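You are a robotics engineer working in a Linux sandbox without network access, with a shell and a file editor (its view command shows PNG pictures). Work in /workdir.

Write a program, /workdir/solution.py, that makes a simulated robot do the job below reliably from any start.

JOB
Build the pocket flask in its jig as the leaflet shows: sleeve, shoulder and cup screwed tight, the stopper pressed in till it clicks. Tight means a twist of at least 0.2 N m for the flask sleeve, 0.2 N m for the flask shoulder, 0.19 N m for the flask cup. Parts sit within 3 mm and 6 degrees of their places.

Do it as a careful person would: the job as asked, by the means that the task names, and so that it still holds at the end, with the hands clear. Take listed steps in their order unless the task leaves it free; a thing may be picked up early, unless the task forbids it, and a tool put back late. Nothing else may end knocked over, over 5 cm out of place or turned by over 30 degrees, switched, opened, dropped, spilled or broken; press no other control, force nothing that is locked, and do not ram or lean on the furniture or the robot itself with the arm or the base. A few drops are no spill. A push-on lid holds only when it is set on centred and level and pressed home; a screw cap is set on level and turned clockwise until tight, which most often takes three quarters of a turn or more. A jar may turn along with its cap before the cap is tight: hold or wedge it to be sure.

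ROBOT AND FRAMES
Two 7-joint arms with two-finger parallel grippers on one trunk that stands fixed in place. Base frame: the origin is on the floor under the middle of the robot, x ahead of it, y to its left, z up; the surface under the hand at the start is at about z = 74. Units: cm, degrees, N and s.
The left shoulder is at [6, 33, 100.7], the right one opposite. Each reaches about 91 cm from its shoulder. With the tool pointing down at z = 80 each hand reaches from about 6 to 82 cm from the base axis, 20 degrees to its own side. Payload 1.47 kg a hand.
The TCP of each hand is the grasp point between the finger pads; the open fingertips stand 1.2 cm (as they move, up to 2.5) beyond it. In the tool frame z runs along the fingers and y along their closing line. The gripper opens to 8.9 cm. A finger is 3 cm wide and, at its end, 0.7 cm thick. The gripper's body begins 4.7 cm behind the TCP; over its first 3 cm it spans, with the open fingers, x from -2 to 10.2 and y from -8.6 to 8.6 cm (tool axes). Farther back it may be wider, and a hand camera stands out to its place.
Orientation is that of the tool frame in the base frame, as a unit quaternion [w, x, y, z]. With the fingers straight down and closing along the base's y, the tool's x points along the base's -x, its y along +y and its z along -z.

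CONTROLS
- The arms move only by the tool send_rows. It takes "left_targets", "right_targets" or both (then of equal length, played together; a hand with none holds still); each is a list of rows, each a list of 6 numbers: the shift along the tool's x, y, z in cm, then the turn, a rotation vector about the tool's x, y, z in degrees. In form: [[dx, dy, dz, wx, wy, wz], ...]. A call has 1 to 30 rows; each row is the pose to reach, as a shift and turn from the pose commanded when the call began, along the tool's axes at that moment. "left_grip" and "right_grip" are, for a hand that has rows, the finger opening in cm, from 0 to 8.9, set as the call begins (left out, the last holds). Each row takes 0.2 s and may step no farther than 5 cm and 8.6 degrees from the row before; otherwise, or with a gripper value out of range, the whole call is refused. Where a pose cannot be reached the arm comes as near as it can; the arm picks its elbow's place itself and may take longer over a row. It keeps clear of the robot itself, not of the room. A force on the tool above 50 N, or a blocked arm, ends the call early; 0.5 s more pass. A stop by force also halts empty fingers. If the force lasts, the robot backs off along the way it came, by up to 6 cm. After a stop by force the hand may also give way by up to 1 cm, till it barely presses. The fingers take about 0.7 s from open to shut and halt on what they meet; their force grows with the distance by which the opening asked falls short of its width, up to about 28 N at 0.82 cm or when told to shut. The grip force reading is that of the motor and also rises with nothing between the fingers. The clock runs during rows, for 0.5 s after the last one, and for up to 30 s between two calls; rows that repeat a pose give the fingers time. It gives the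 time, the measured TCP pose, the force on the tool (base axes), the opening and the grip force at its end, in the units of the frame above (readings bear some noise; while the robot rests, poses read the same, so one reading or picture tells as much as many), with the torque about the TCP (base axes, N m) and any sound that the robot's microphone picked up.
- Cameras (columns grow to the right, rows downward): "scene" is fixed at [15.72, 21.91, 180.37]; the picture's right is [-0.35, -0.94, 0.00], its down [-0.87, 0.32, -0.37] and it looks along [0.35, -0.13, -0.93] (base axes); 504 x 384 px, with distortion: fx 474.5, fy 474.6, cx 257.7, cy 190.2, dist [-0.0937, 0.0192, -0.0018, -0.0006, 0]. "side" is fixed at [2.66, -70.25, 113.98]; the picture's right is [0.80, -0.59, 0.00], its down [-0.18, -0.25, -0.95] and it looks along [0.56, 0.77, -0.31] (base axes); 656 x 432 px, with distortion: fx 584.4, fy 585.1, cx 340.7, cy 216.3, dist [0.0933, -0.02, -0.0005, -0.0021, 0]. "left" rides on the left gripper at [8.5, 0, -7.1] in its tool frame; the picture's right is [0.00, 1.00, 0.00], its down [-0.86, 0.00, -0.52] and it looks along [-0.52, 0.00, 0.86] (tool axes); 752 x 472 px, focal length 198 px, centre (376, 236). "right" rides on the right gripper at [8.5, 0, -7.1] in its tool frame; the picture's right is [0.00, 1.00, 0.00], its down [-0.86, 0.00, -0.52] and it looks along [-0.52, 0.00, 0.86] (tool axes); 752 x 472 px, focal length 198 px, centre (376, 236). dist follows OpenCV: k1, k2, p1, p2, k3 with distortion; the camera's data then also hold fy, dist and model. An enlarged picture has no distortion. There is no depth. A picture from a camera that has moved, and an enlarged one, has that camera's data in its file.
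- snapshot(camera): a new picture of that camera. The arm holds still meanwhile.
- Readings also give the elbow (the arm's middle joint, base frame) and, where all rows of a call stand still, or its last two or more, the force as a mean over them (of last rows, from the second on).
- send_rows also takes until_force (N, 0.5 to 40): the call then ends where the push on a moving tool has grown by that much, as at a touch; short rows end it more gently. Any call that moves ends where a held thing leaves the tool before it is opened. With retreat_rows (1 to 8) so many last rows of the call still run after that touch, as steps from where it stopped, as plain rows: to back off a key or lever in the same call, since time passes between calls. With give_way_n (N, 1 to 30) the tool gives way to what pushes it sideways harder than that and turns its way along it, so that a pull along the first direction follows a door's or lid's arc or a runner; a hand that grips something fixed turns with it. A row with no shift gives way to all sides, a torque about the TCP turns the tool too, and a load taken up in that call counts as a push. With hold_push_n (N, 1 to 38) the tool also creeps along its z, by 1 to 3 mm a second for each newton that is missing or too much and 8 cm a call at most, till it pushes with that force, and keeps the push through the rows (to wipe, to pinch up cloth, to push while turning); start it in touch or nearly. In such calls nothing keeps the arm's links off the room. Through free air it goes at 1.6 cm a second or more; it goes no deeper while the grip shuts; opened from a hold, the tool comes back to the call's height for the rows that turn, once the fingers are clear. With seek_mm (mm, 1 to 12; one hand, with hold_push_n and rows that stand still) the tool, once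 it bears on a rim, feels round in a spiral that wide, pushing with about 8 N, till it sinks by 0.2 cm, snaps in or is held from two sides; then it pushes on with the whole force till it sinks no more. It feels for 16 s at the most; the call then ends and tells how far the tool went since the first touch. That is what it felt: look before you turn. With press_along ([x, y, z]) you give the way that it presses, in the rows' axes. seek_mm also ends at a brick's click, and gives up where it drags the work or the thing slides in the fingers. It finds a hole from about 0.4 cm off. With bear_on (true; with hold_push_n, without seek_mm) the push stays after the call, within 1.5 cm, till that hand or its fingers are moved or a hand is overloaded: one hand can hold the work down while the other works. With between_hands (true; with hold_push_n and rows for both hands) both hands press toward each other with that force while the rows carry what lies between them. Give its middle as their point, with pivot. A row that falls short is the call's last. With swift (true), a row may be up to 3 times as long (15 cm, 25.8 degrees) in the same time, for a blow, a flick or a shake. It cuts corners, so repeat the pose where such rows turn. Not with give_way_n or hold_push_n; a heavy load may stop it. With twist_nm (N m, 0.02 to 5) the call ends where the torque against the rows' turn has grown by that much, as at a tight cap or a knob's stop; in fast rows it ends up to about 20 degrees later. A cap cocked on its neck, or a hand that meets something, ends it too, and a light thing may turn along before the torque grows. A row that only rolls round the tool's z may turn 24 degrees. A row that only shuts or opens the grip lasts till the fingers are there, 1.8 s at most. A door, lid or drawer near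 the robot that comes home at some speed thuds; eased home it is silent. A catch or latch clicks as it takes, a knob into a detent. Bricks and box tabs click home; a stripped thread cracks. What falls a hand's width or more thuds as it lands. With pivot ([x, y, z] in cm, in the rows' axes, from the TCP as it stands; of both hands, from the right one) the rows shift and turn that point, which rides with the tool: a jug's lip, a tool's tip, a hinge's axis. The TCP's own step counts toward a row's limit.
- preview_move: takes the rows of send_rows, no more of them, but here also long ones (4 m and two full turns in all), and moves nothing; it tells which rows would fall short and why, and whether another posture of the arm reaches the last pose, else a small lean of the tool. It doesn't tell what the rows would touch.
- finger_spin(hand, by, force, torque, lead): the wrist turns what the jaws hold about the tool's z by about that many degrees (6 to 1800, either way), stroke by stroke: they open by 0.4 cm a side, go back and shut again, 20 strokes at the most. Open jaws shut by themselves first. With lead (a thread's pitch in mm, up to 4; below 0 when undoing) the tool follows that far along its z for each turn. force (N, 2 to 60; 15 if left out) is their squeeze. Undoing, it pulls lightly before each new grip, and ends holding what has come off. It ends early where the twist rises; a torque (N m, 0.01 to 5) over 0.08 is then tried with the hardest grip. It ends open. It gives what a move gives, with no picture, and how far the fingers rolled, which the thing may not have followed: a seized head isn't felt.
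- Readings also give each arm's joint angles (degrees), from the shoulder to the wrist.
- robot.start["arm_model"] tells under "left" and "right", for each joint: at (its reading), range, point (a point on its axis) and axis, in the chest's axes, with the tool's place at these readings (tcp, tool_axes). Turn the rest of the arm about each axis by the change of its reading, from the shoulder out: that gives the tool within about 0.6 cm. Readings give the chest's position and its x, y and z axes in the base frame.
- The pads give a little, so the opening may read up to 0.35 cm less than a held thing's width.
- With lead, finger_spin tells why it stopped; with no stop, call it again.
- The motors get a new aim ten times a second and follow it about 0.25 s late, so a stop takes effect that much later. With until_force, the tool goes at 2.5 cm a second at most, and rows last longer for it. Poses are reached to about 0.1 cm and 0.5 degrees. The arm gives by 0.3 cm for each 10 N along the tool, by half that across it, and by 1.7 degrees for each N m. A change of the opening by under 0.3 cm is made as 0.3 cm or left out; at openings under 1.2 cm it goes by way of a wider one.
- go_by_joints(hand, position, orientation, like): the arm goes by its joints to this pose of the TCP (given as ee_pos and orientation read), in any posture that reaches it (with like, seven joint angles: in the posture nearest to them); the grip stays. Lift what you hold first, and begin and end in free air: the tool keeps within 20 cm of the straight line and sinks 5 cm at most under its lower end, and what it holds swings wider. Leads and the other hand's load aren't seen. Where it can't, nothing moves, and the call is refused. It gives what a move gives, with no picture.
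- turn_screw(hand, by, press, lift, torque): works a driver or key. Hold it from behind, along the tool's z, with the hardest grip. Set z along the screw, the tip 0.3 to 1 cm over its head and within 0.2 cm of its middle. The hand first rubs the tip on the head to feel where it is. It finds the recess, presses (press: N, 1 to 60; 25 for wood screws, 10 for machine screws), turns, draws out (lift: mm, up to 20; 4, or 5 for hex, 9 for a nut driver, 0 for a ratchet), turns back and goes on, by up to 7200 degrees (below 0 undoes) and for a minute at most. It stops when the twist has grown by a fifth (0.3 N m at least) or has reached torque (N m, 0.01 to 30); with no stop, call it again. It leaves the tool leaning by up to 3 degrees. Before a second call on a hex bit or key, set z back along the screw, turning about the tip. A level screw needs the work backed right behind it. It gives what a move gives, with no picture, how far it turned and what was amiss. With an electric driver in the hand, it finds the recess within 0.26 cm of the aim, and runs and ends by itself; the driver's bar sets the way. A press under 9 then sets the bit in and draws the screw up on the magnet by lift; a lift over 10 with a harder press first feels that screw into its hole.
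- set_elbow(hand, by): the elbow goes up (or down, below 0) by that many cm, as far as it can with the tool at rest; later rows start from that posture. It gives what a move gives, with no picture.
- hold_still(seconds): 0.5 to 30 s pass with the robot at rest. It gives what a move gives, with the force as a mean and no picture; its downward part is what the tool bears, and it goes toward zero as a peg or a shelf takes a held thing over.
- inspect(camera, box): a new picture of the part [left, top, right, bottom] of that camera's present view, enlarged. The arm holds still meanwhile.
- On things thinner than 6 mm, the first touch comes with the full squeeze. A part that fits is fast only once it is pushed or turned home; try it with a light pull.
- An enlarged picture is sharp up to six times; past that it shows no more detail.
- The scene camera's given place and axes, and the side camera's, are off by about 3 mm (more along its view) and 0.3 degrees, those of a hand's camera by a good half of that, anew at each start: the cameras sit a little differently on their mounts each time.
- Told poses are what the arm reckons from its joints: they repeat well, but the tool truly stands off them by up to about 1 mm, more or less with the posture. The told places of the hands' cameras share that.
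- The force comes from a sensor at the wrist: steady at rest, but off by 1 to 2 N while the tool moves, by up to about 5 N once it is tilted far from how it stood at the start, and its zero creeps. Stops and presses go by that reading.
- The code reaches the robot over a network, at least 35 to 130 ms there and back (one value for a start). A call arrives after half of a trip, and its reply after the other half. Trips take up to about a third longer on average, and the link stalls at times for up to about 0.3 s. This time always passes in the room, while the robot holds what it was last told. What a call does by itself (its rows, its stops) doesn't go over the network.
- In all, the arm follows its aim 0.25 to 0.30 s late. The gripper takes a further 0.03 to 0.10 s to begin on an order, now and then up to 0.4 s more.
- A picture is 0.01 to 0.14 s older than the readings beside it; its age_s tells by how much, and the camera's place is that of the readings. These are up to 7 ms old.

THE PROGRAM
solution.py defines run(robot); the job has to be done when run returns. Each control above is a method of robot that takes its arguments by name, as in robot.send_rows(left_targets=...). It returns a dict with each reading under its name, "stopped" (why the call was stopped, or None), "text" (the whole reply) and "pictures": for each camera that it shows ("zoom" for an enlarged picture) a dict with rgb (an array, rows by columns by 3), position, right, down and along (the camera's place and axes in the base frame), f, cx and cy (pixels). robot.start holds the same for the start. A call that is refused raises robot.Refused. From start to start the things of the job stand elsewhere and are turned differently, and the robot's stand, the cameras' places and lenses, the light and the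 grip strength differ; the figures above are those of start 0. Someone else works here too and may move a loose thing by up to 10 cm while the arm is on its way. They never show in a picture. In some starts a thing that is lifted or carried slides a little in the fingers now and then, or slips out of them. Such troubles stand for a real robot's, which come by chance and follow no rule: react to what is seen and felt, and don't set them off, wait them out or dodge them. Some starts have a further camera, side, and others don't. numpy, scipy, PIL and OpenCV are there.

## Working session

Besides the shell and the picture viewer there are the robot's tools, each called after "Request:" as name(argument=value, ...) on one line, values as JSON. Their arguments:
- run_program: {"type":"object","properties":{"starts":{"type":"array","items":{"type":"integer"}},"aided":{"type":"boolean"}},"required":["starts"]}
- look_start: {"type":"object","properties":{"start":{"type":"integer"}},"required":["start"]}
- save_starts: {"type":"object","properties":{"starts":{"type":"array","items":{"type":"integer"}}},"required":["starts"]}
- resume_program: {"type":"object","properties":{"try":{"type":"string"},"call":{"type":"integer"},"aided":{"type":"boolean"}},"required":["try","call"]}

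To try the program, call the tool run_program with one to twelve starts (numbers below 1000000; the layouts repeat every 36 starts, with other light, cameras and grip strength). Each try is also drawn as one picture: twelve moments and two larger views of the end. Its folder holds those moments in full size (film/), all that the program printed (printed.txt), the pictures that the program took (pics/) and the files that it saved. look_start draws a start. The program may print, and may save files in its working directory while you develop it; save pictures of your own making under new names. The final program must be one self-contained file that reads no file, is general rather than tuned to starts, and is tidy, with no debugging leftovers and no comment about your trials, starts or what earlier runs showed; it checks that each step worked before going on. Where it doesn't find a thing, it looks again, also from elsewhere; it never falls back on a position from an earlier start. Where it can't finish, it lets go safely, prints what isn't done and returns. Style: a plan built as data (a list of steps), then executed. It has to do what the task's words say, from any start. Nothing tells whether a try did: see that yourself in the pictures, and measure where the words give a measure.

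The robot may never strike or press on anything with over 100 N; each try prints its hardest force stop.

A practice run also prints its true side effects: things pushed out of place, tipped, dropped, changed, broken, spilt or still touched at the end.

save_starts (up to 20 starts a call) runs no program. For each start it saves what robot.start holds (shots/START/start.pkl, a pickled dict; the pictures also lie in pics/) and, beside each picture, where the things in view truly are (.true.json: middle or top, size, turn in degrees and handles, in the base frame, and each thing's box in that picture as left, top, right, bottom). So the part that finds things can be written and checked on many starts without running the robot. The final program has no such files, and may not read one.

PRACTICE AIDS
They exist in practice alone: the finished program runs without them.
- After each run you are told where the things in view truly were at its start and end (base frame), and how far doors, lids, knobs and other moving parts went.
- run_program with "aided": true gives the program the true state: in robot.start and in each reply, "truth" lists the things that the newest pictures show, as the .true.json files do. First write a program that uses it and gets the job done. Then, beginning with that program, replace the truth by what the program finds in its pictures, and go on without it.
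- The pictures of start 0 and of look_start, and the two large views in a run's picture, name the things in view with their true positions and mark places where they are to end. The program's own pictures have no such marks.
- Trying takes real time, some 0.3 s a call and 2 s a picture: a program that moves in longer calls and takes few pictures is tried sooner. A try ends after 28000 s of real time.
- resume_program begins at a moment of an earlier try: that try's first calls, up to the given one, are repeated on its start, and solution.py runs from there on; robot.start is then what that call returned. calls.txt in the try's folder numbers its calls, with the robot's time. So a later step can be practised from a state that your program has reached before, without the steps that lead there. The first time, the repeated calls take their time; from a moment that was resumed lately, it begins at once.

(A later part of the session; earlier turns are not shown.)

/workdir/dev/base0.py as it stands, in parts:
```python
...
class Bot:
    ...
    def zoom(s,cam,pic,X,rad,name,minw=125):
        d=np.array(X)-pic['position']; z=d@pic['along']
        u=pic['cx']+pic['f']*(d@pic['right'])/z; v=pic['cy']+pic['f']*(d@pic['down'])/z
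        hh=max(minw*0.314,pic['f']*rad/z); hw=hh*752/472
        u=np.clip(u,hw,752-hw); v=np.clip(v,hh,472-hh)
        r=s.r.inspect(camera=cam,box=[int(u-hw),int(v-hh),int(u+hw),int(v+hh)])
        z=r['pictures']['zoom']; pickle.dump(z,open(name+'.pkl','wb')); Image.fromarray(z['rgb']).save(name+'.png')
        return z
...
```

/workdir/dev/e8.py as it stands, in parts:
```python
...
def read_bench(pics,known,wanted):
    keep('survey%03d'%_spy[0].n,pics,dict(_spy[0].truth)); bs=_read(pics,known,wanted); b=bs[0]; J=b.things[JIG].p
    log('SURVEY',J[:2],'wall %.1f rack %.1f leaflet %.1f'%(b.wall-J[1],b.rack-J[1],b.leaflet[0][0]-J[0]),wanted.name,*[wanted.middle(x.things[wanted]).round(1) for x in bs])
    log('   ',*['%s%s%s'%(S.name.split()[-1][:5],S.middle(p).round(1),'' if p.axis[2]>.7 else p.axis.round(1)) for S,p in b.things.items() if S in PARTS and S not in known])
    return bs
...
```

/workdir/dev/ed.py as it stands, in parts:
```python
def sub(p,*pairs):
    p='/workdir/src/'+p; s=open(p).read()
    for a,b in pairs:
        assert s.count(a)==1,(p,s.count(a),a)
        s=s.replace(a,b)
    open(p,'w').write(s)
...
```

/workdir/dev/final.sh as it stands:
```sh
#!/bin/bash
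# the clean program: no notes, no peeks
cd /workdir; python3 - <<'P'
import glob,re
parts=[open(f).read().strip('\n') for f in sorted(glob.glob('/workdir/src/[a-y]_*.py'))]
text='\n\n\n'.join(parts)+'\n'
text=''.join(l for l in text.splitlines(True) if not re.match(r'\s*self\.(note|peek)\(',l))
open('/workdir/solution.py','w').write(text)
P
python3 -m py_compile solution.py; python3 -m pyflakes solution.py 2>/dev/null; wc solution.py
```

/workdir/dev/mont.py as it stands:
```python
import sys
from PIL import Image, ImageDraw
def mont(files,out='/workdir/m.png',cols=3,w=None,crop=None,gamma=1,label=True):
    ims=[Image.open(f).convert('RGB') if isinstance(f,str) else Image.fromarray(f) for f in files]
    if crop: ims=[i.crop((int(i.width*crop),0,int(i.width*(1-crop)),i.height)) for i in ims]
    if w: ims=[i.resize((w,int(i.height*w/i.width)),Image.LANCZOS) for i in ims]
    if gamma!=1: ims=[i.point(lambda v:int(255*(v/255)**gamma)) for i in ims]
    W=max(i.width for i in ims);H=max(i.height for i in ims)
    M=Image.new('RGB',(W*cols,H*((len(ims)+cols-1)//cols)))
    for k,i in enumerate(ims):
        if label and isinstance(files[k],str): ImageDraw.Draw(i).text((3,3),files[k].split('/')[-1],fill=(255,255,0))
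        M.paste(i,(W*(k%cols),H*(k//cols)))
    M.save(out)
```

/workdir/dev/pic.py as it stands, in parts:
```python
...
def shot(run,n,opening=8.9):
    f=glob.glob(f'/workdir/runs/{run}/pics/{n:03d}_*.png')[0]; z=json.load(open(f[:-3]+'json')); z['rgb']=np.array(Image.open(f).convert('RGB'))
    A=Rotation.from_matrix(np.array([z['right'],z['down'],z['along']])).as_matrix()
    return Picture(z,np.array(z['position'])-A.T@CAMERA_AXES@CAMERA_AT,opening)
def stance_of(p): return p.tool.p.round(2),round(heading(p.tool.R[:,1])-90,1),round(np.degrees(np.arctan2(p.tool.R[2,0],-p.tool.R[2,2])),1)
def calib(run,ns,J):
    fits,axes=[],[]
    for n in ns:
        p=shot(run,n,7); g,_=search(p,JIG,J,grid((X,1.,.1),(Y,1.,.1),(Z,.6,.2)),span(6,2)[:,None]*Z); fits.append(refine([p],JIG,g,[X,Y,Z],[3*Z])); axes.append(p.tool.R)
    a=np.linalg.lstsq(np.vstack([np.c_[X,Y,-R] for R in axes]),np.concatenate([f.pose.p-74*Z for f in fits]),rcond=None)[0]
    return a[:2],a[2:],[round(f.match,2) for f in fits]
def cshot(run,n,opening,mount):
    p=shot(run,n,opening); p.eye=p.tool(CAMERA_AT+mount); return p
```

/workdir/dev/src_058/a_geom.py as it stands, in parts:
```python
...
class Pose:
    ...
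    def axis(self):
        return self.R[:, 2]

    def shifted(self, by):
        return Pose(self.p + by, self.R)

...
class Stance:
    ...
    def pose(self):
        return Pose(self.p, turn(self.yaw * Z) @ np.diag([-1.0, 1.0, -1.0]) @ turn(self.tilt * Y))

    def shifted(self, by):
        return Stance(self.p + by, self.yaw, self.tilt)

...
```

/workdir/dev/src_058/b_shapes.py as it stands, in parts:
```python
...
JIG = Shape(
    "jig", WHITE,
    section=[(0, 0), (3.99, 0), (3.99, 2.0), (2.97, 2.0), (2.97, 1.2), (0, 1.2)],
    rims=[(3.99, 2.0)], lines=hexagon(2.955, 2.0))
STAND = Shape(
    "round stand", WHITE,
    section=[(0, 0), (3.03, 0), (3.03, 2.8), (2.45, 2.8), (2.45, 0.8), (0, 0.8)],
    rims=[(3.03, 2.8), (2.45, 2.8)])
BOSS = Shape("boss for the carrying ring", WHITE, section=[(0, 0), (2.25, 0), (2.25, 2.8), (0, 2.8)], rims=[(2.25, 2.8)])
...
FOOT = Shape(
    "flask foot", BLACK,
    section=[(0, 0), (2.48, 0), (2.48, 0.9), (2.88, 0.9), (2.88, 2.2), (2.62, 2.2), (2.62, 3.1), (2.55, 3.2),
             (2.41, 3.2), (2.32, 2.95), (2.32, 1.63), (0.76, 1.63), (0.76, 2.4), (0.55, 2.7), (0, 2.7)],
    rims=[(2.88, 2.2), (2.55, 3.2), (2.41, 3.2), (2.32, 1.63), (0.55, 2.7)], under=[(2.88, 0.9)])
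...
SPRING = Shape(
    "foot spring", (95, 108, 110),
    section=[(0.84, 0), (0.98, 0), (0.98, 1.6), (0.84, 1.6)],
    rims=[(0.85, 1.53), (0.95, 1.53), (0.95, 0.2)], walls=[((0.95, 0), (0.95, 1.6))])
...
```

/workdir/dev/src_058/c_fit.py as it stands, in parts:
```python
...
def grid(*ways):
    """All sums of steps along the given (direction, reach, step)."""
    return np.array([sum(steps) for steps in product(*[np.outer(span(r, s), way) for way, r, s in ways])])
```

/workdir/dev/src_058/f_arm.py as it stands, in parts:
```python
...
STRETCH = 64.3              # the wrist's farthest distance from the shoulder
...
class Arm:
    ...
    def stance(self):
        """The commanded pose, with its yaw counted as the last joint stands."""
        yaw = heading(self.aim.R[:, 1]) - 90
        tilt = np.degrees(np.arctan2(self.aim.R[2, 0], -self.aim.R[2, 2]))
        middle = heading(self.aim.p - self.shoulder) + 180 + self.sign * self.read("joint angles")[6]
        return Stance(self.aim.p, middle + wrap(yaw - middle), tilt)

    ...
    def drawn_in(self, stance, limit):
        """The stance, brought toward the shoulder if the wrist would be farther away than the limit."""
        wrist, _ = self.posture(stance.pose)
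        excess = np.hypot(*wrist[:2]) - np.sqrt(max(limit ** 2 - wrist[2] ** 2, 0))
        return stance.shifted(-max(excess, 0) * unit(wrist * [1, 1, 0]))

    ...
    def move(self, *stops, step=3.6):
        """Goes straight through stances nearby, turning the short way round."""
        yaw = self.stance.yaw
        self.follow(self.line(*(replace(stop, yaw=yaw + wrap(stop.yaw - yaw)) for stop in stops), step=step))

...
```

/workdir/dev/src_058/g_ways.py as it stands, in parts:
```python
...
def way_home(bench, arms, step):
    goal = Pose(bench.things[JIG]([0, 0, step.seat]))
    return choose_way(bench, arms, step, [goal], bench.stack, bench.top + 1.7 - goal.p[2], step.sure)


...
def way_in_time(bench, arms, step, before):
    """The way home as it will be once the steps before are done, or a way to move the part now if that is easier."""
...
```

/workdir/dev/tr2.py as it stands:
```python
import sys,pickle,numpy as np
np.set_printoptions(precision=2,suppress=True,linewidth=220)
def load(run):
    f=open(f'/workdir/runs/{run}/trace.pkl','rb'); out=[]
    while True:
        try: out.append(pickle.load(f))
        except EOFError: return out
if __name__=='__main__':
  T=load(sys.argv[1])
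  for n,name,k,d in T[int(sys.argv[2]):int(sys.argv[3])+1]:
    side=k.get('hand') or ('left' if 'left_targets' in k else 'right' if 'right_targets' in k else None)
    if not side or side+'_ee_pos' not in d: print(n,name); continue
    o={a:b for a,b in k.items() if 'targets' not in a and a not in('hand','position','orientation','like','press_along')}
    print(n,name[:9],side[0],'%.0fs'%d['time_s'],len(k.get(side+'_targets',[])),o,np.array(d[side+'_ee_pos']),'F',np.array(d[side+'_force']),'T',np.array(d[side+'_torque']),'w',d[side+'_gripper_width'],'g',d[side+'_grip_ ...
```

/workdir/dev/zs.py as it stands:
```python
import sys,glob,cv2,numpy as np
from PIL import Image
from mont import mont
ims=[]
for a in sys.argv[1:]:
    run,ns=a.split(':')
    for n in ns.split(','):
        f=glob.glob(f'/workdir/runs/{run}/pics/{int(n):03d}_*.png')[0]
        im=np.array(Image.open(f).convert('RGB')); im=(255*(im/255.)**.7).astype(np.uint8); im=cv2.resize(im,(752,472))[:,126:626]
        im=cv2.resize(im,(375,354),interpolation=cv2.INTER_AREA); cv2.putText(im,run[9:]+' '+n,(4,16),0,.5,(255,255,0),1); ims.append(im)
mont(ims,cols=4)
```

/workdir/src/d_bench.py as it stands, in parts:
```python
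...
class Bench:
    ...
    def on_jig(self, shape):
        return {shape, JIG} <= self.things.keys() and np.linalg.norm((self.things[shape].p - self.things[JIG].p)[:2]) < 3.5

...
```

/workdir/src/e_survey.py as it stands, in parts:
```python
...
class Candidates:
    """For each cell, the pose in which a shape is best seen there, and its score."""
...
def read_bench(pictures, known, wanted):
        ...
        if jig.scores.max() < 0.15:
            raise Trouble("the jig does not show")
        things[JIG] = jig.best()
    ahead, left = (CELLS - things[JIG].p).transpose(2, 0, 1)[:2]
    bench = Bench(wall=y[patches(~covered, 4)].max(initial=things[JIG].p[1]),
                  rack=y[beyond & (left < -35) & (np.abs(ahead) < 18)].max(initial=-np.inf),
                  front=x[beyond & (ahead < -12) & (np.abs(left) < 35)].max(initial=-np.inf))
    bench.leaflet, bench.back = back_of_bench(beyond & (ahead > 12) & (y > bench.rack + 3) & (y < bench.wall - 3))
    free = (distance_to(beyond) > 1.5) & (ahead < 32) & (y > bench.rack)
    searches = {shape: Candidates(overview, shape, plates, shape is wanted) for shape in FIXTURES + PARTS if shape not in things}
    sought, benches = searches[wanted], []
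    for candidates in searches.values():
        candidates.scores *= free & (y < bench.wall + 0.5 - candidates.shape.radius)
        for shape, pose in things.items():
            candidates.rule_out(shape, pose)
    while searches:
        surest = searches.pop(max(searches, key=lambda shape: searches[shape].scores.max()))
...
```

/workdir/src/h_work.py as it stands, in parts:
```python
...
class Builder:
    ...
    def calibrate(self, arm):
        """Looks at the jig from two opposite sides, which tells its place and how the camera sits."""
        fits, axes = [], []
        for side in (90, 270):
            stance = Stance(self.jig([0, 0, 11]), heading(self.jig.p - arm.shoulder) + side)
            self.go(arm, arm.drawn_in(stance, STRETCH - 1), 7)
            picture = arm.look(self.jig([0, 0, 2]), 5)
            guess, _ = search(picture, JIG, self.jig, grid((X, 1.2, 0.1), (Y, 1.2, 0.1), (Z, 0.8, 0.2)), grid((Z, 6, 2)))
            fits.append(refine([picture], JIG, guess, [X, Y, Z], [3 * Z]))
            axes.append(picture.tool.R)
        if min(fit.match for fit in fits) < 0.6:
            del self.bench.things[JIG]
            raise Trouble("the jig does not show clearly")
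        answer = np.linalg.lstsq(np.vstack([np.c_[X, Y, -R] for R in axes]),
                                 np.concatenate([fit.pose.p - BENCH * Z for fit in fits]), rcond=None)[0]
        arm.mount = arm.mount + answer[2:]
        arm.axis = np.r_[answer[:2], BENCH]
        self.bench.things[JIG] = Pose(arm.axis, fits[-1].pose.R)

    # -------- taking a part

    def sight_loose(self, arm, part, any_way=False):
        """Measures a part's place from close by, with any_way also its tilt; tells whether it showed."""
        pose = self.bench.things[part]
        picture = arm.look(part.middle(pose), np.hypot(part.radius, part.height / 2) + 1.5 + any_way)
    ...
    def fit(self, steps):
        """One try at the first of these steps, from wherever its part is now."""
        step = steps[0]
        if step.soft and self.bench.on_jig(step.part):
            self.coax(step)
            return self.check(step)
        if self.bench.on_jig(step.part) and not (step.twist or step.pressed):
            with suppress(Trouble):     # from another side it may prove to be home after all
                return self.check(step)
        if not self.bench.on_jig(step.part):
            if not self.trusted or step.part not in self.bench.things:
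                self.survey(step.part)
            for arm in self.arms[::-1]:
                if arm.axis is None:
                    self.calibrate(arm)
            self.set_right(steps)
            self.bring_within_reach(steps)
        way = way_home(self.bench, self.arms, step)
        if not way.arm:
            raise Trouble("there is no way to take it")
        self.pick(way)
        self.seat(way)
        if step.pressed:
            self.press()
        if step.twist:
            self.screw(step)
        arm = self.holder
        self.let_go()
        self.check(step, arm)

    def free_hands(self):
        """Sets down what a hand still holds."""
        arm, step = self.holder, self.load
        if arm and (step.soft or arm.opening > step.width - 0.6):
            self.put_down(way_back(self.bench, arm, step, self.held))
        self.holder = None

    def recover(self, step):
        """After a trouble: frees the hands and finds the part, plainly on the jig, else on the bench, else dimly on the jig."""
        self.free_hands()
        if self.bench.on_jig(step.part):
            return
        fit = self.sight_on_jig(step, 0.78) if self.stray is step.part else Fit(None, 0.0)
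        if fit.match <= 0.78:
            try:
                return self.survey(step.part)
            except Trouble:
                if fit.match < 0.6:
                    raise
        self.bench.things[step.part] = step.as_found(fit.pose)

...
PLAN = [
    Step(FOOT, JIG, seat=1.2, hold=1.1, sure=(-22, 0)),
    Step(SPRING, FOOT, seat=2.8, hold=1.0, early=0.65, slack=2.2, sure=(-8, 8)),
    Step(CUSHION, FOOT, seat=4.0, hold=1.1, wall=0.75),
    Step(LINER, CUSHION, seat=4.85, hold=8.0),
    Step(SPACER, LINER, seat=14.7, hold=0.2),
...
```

```bash
cd /workdir/dev; cat > v3.py <<'E'
from pic import *
class R: pass
r=R(); r.start=pickle.load(open('/workdir/shots/28/start.pkl','rb')); arms=[Arm(r,'left'),Arm(r,'right')]
J=np.array([56.5,-1,74])
for ns in ((168,171,174,176,178,180,187,189,191,193,195,197),(213,215,217,220,222,225,230,232,235,237,239,241),(469,472,474,476,478,480,487,490,492,494,496,498)):
  pics=[shot('058_start352',n) for n in ns]
  bs=read_bench(pics,{JIG:Pose(J),FOOT:Pose(J+1.2*Z),BOSS:Pose(J+[6.05,-23.6,0]),STAND:Pose(J+[5,16.3,0])},SPRING)
  print([(b.things[SPRING].p.round(1).tolist(),b.things[SPRING].axis.round(1).tolist()) for b in bs])
b=bs[0]; b.things[SPRING]=Pose(np.array([78.5,-31.5,74]))
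for w in way_home(b,arms,PLAN[1]),way_in_time(b,arms,PLAN[1],[]): print(w.cost,w.arm and w.arm.side,w.lean,w.pick_yaw)
for n in (203,208,247,251,502,507): print(n,stance_of(shot('058_start352',n)))
E
python3 v3.py; python3 zs.py 058_start352:148,151,161,165,203,208,247,251
```

```text
[([45.2, -50.4, 75.0], [1.0, 0.3, 0.0]), ([42.2, -50.0, 75.0], [-1.0, 0.0, 0.0]), ([78.4, 13.0, 75.0], [-1.0, 0.0, 0.0]), ([55.0, -50.2, 75.0], [-1.0, 0.0, 0.0]), ([78.4, -5.4, 75.0], [1.0, 0.3, 0.0])]
[([41.4, -50.8, 75.0], [1.0, 0.0, 0.0]), ([79.0, -31.6, 74.0], [0.0, 0.0, 1.0]), ([53.2, -49.8, 75.0], [1.0, 0.0, 0.0]), ([45.2, -48.6, 75.0], [1.0, 0.0, 0.0]), ([49.2, -50.8, 75.0], [1.0, 0.0, 0.0])]
[([43.2, -50.8, 75.0], [-1.0, 0.0, 0.0]), ([44.4, -49.4, 75.0], [1.0, 0.0, 0.0]), ([49.2, -50.8, 75.0], [1.0, 0.0, 0.0]), ([53.2, -50.2, 75.0], [1.0, 0.0, 0.0]), ([37.4, -50.4, 75.0], [1.0, 0.3, 0.0])]
2.0525255011972097 right 8 170.0
2.0525255011972097 None 8 170.0
203 (array([42.16, -4.65, 93.54]), 15.2, np.float64(0.0))
208 (array([ 78.65, -31.63,  82.64]), -194.9, np.float64(20.2))
247 (array([42.09, -4.59, 93.51]), 15.0, np.float64(-0.0))
251 (array([ 78.66, -31.65,  82.59]), -194.7, np.float64(20.0))
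502 (array([42.15, -4.65, 93.46]), 15.1, np.float64(-0.1))
507 (array([ 78.8 , -31.7 ,  82.59]), -179.9, np.float64(19.8))
```

View /workdir/m.png

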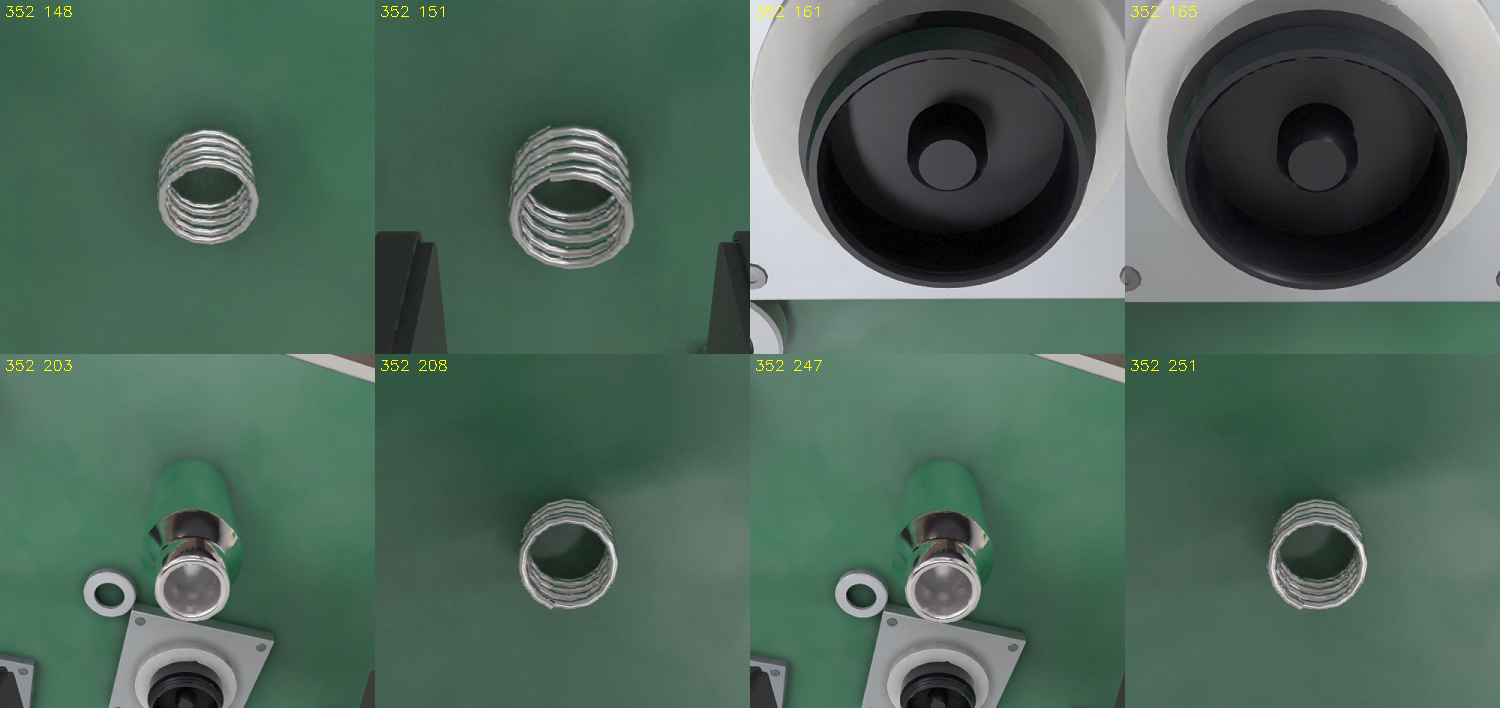

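```bash
cd /workdir/dev; cat > ed_t.py <<'E'
from ed import *
sub('e_survey.py',('(ahead < 32) & (y > bench.rack)','(ahead < 32) & (y > bench.rack + 2.5)'))
E
python3 ed_t.py; python3 v3.py | head -3;  cd ..; dev/final.sh; cp solution.py dev/solution_059.py; rm -rf dev/src_059; cp -r src dev/src_059
```

```text
[([78.4, 13.0, 75.0], [-1.0, 0.0, 0.0]), ([78.4, -5.4, 75.0], [1.0, 0.3, 0.0]), ([79.0, -31.6, 74.0], [0.0, 0.0, 1.0]), ([45.2, -47.8, 75.0], [1.0, 0.0, 0.0]), ([79.4, -14.8, 75.0], [1.0, 0.0, 0.0])]
[([79.0, -31.6, 74.0], [0.0, 0.0, 1.0]), ([45.2, -48.4, 75.0], [1.0, 0.0, 0.0]), ([53.2, -48.4, 75.0], [1.0, 0.0, 0.0]), ([49.2, -48.4, 75.0], [1.0, 0.0, 0.0]), ([76.8, 12.4, 75.0], [1.0, 0.3, 0.0])]
[([46.2, -48.4, 75.0], [-1.0, 0.0, 0.0]), ([79.2, -31.6, 74.0], [0.0, 0.0, 1.0]), ([53.2, -48.4, 75.0], [1.0, 0.0, 0.0]), ([37.4, -48.4, 75.0], [1.0, 0.0, 0.0]), ([49.2, -48.4, 75.0], [1.0, 0.0, 0.0])]
  1961  12631 101494 solution.py
```

```bash
cd /workdir/dev; cat > v3.py <<'E'
from pic import *
run='058_start352'; J=np.array([56.5,-1,74])
for n in (49,53,59,63,69,73): print(n,stance_of(shot(run,n)))
cr=calib(run,(59,63),Pose(J)); cl=calib(run,(69,73),Pose(J)); print(cr,cl)
import builtins
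for ns in ((168,171,174,176,178,180,187,189,191,193,195,197),(213,215,217,220,222,225,230,232,235,237,239,241),(469,472,474,476,478,480,487,490,492,494,496,498)):
  pics=[cshot(run,n,8.9,(cl if k<6 else cr)[1]) for k,n in enumerate(ns)]
  _b=Candidates.best; sc=[]
  def best(s):
      if s.shape is SPRING: sc.append(round(float(s.scores.max()),3))
      return _b(s)
  Candidates.best=best
  bs=read_bench(pics,{JIG:Pose(J),FOOT:Pose(J+1.2*Z),BOSS:Pose(J+[6.05,-23.6,0]),STAND:Pose(J+[5,16.3,0])},SPRING); Candidates.best=_b
  print([(b.things[SPRING].p.round(1).tolist()) for b in bs],sc)
E
python3 v3.py
```

```text
49 (array([41.93, -4.65, 93.47]), 15.1, np.float64(-0.2))
53 (array([57.13, 25.54, 84.13]), 45.0, np.float64(0.1))
59 (array([56.62, -1.01, 85.02]), -237.6, np.float64(0.3))
63 (array([56.64, -0.99, 85.06]), -57.7, np.float64(-0.2))
69 (array([56.62, -1.09, 84.97]), 56.2, np.float64(-0.1))
73 (array([56.62, -1.08, 84.99]), -124.3, np.float64(-0.1))
(array([56.53, -1.06]), array([-0.19, -0.14,  0.82]), [1.0, 0.99]) (array([56.62, -1.08]), array([-0.17, -0.09,  0.33]), [1.0, 0.98])
[[78.8, -31.6, 74.0], [76.4, 12.6, 75.0], [65.2, -4.4, 75.0], [47.0, -47.4, 75.0], [53.2, -47.4, 75.0]] [0.34, 0.432, 0.212, 0.212, 0.161, 0.15]
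[[78.8, -31.6, 74.0], [66.8, -5.1, 75.0], [39.4, -47.4, 75.0], [45.2, -47.6, 75.0], [52.8, -47.6, 75.0]] [0.396, 0.492, 0.184, 0.175, 0.175, 0.161]
[[78.8, -31.6, 74.0], [45.2, -47.6, 75.0], [66.3, -5.6, 75.0], [37.8, -47.6, 75.0], [52.8, -47.6, 75.0]] [0.324, 0.424, 0.189, 0.186, 0.161, 0.154]
```

```bash
cd /workdir/dev; cat > ed_t.py <<'E'
from ed import *
sub('h_work.py',
('(Y, 1.2, 0.1), (Z, 0.8, 0.2)), grid((Z, 6, 2)))\n            fits.append','(Y, 1.2, 0.1), (Z, 1.2, 0.2)), grid((Z, 6, 2)))\n            fits.append'),
('''            axes.append(picture.tool.R)
        if min(''','''            axes.append(picture.tool.R)
        arm.move(arm.drawn_in(arm.stance.shifted(7 * Z), STRETCH - 1))
        if min('''),
('''        self.bench.things[JIG] = Pose(arm.axis, fits[-1].pose.R)
''','''        self.bench.things[JIG] = Pose(arm.axis, fits[-1].pose.R)

    def calibrate_both(self):
        for arm in self.arms[::-1]:
            if arm.axis is None and JIG in self.bench.things:
                self.calibrate(arm)
'''),
('''            for arm in self.arms[::-1]:
                if arm.axis is None:
                    self.calibrate(arm)
            self.set_right''','''            self.calibrate_both()
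            self.set_right'''),
('''        self.free_hands()
        if self.bench.on_jig(step.part):
            return
''','''        self.free_hands()
        self.calibrate_both()
        if self.bench.on_jig(step.part):
            return
'''))
E
python3 ed_t.py; cat > v4.py <<'E'
from pic import *
import re
for run in sorted(glob.glob('/workdir/runs/058_*')):
    run=run.split('/')[-1]; out=[]
    zs=[int(f.split('/')[-1][:3]) for f in sorted(glob.glob(f'/workdir/runs/{run}/pics/*zoom.png'))][:10]
    zs=[n for n in zs if abs(shot(run,n).tool.p[2]-85)<.2 and abs(stance_of(shot(run,n))[2])<1][-4:]
    J=shot(run,zs[0]).tool.p*[1,1,0]+74*Z
    for ns in (zs[:2],zs[2:]):
        try: c=calib(run,ns,Pose(J)); out.append((c[1].round(2).tolist(),c[2]))
        except Exception as e: out.append('?')
    print(run,*out,flush=True)
E
python3 v4.py
```

```text
058_start348 ([0.13, 0.07, 0.03], [1.0, 0.95]) ([0.15, 0.02, -0.16], [1.0, 0.97])
058_start349 ([0.32, -0.13, -0.21], [1.0, 0.98]) ([-0.04, -0.0, 0.19], [1.0, 0.95])
058_start350 ([0.06, 0.17, 0.05], [0.99, 0.98]) ([0.15, 0.08, -0.3], [1.0, 0.93])
058_start351 ([0.05, 0.05, -0.13], [1.0, 0.98]) ([0.04, 0.04, 0.05], [1.0, 0.96])
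058_start352 ([-0.19, -0.14, 0.82], [1.0, 0.98]) ([-0.17, -0.09, 0.33], [1.0, 0.98])
058_start353 ([0.12, 0.14, -0.02], [1.0, 0.97]) ([0.05, -0.05, -0.06], [1.0, 0.95])
058_start354 ([0.18, -0.05, -0.04], [0.99, 0.99]) ([0.12, -0.04, 0.15], [1.0, 0.93])
058_start355 ([-0.11, -0.01, -0.01], [1.0, 0.98]) ([-0.03, 0.29, 0.07], [1.0, 0.92])
058_start356 ([0.0, 0.09, 0.28], [1.0, 0.98]) ([0.05, 0.04, -0.07], [1.0, 0.96])
058_start357 ([-0.14, -0.06, 0.35], [1.0, 0.98]) ([-0.02, -0.17, 0.09], [1.0, 0.97])
058_start358 ([0.06, 0.14, 0.41], [1.0, 0.94]) ([-0.06, -0.08, 0.11], [1.0, 0.94])
058_start359 ([0.07, 0.1, 0.0], [0.99, 1.0]) ([0.19, 0.18, -0.17], [1.0, 0.96])
```

```bash
cd /workdir; dev/final.sh; cp solution.py dev/solution_059.py; rm -rf dev/src_059; cp -r src dev/src_059
```

```text
  1966  12645 101677 solution.py
```

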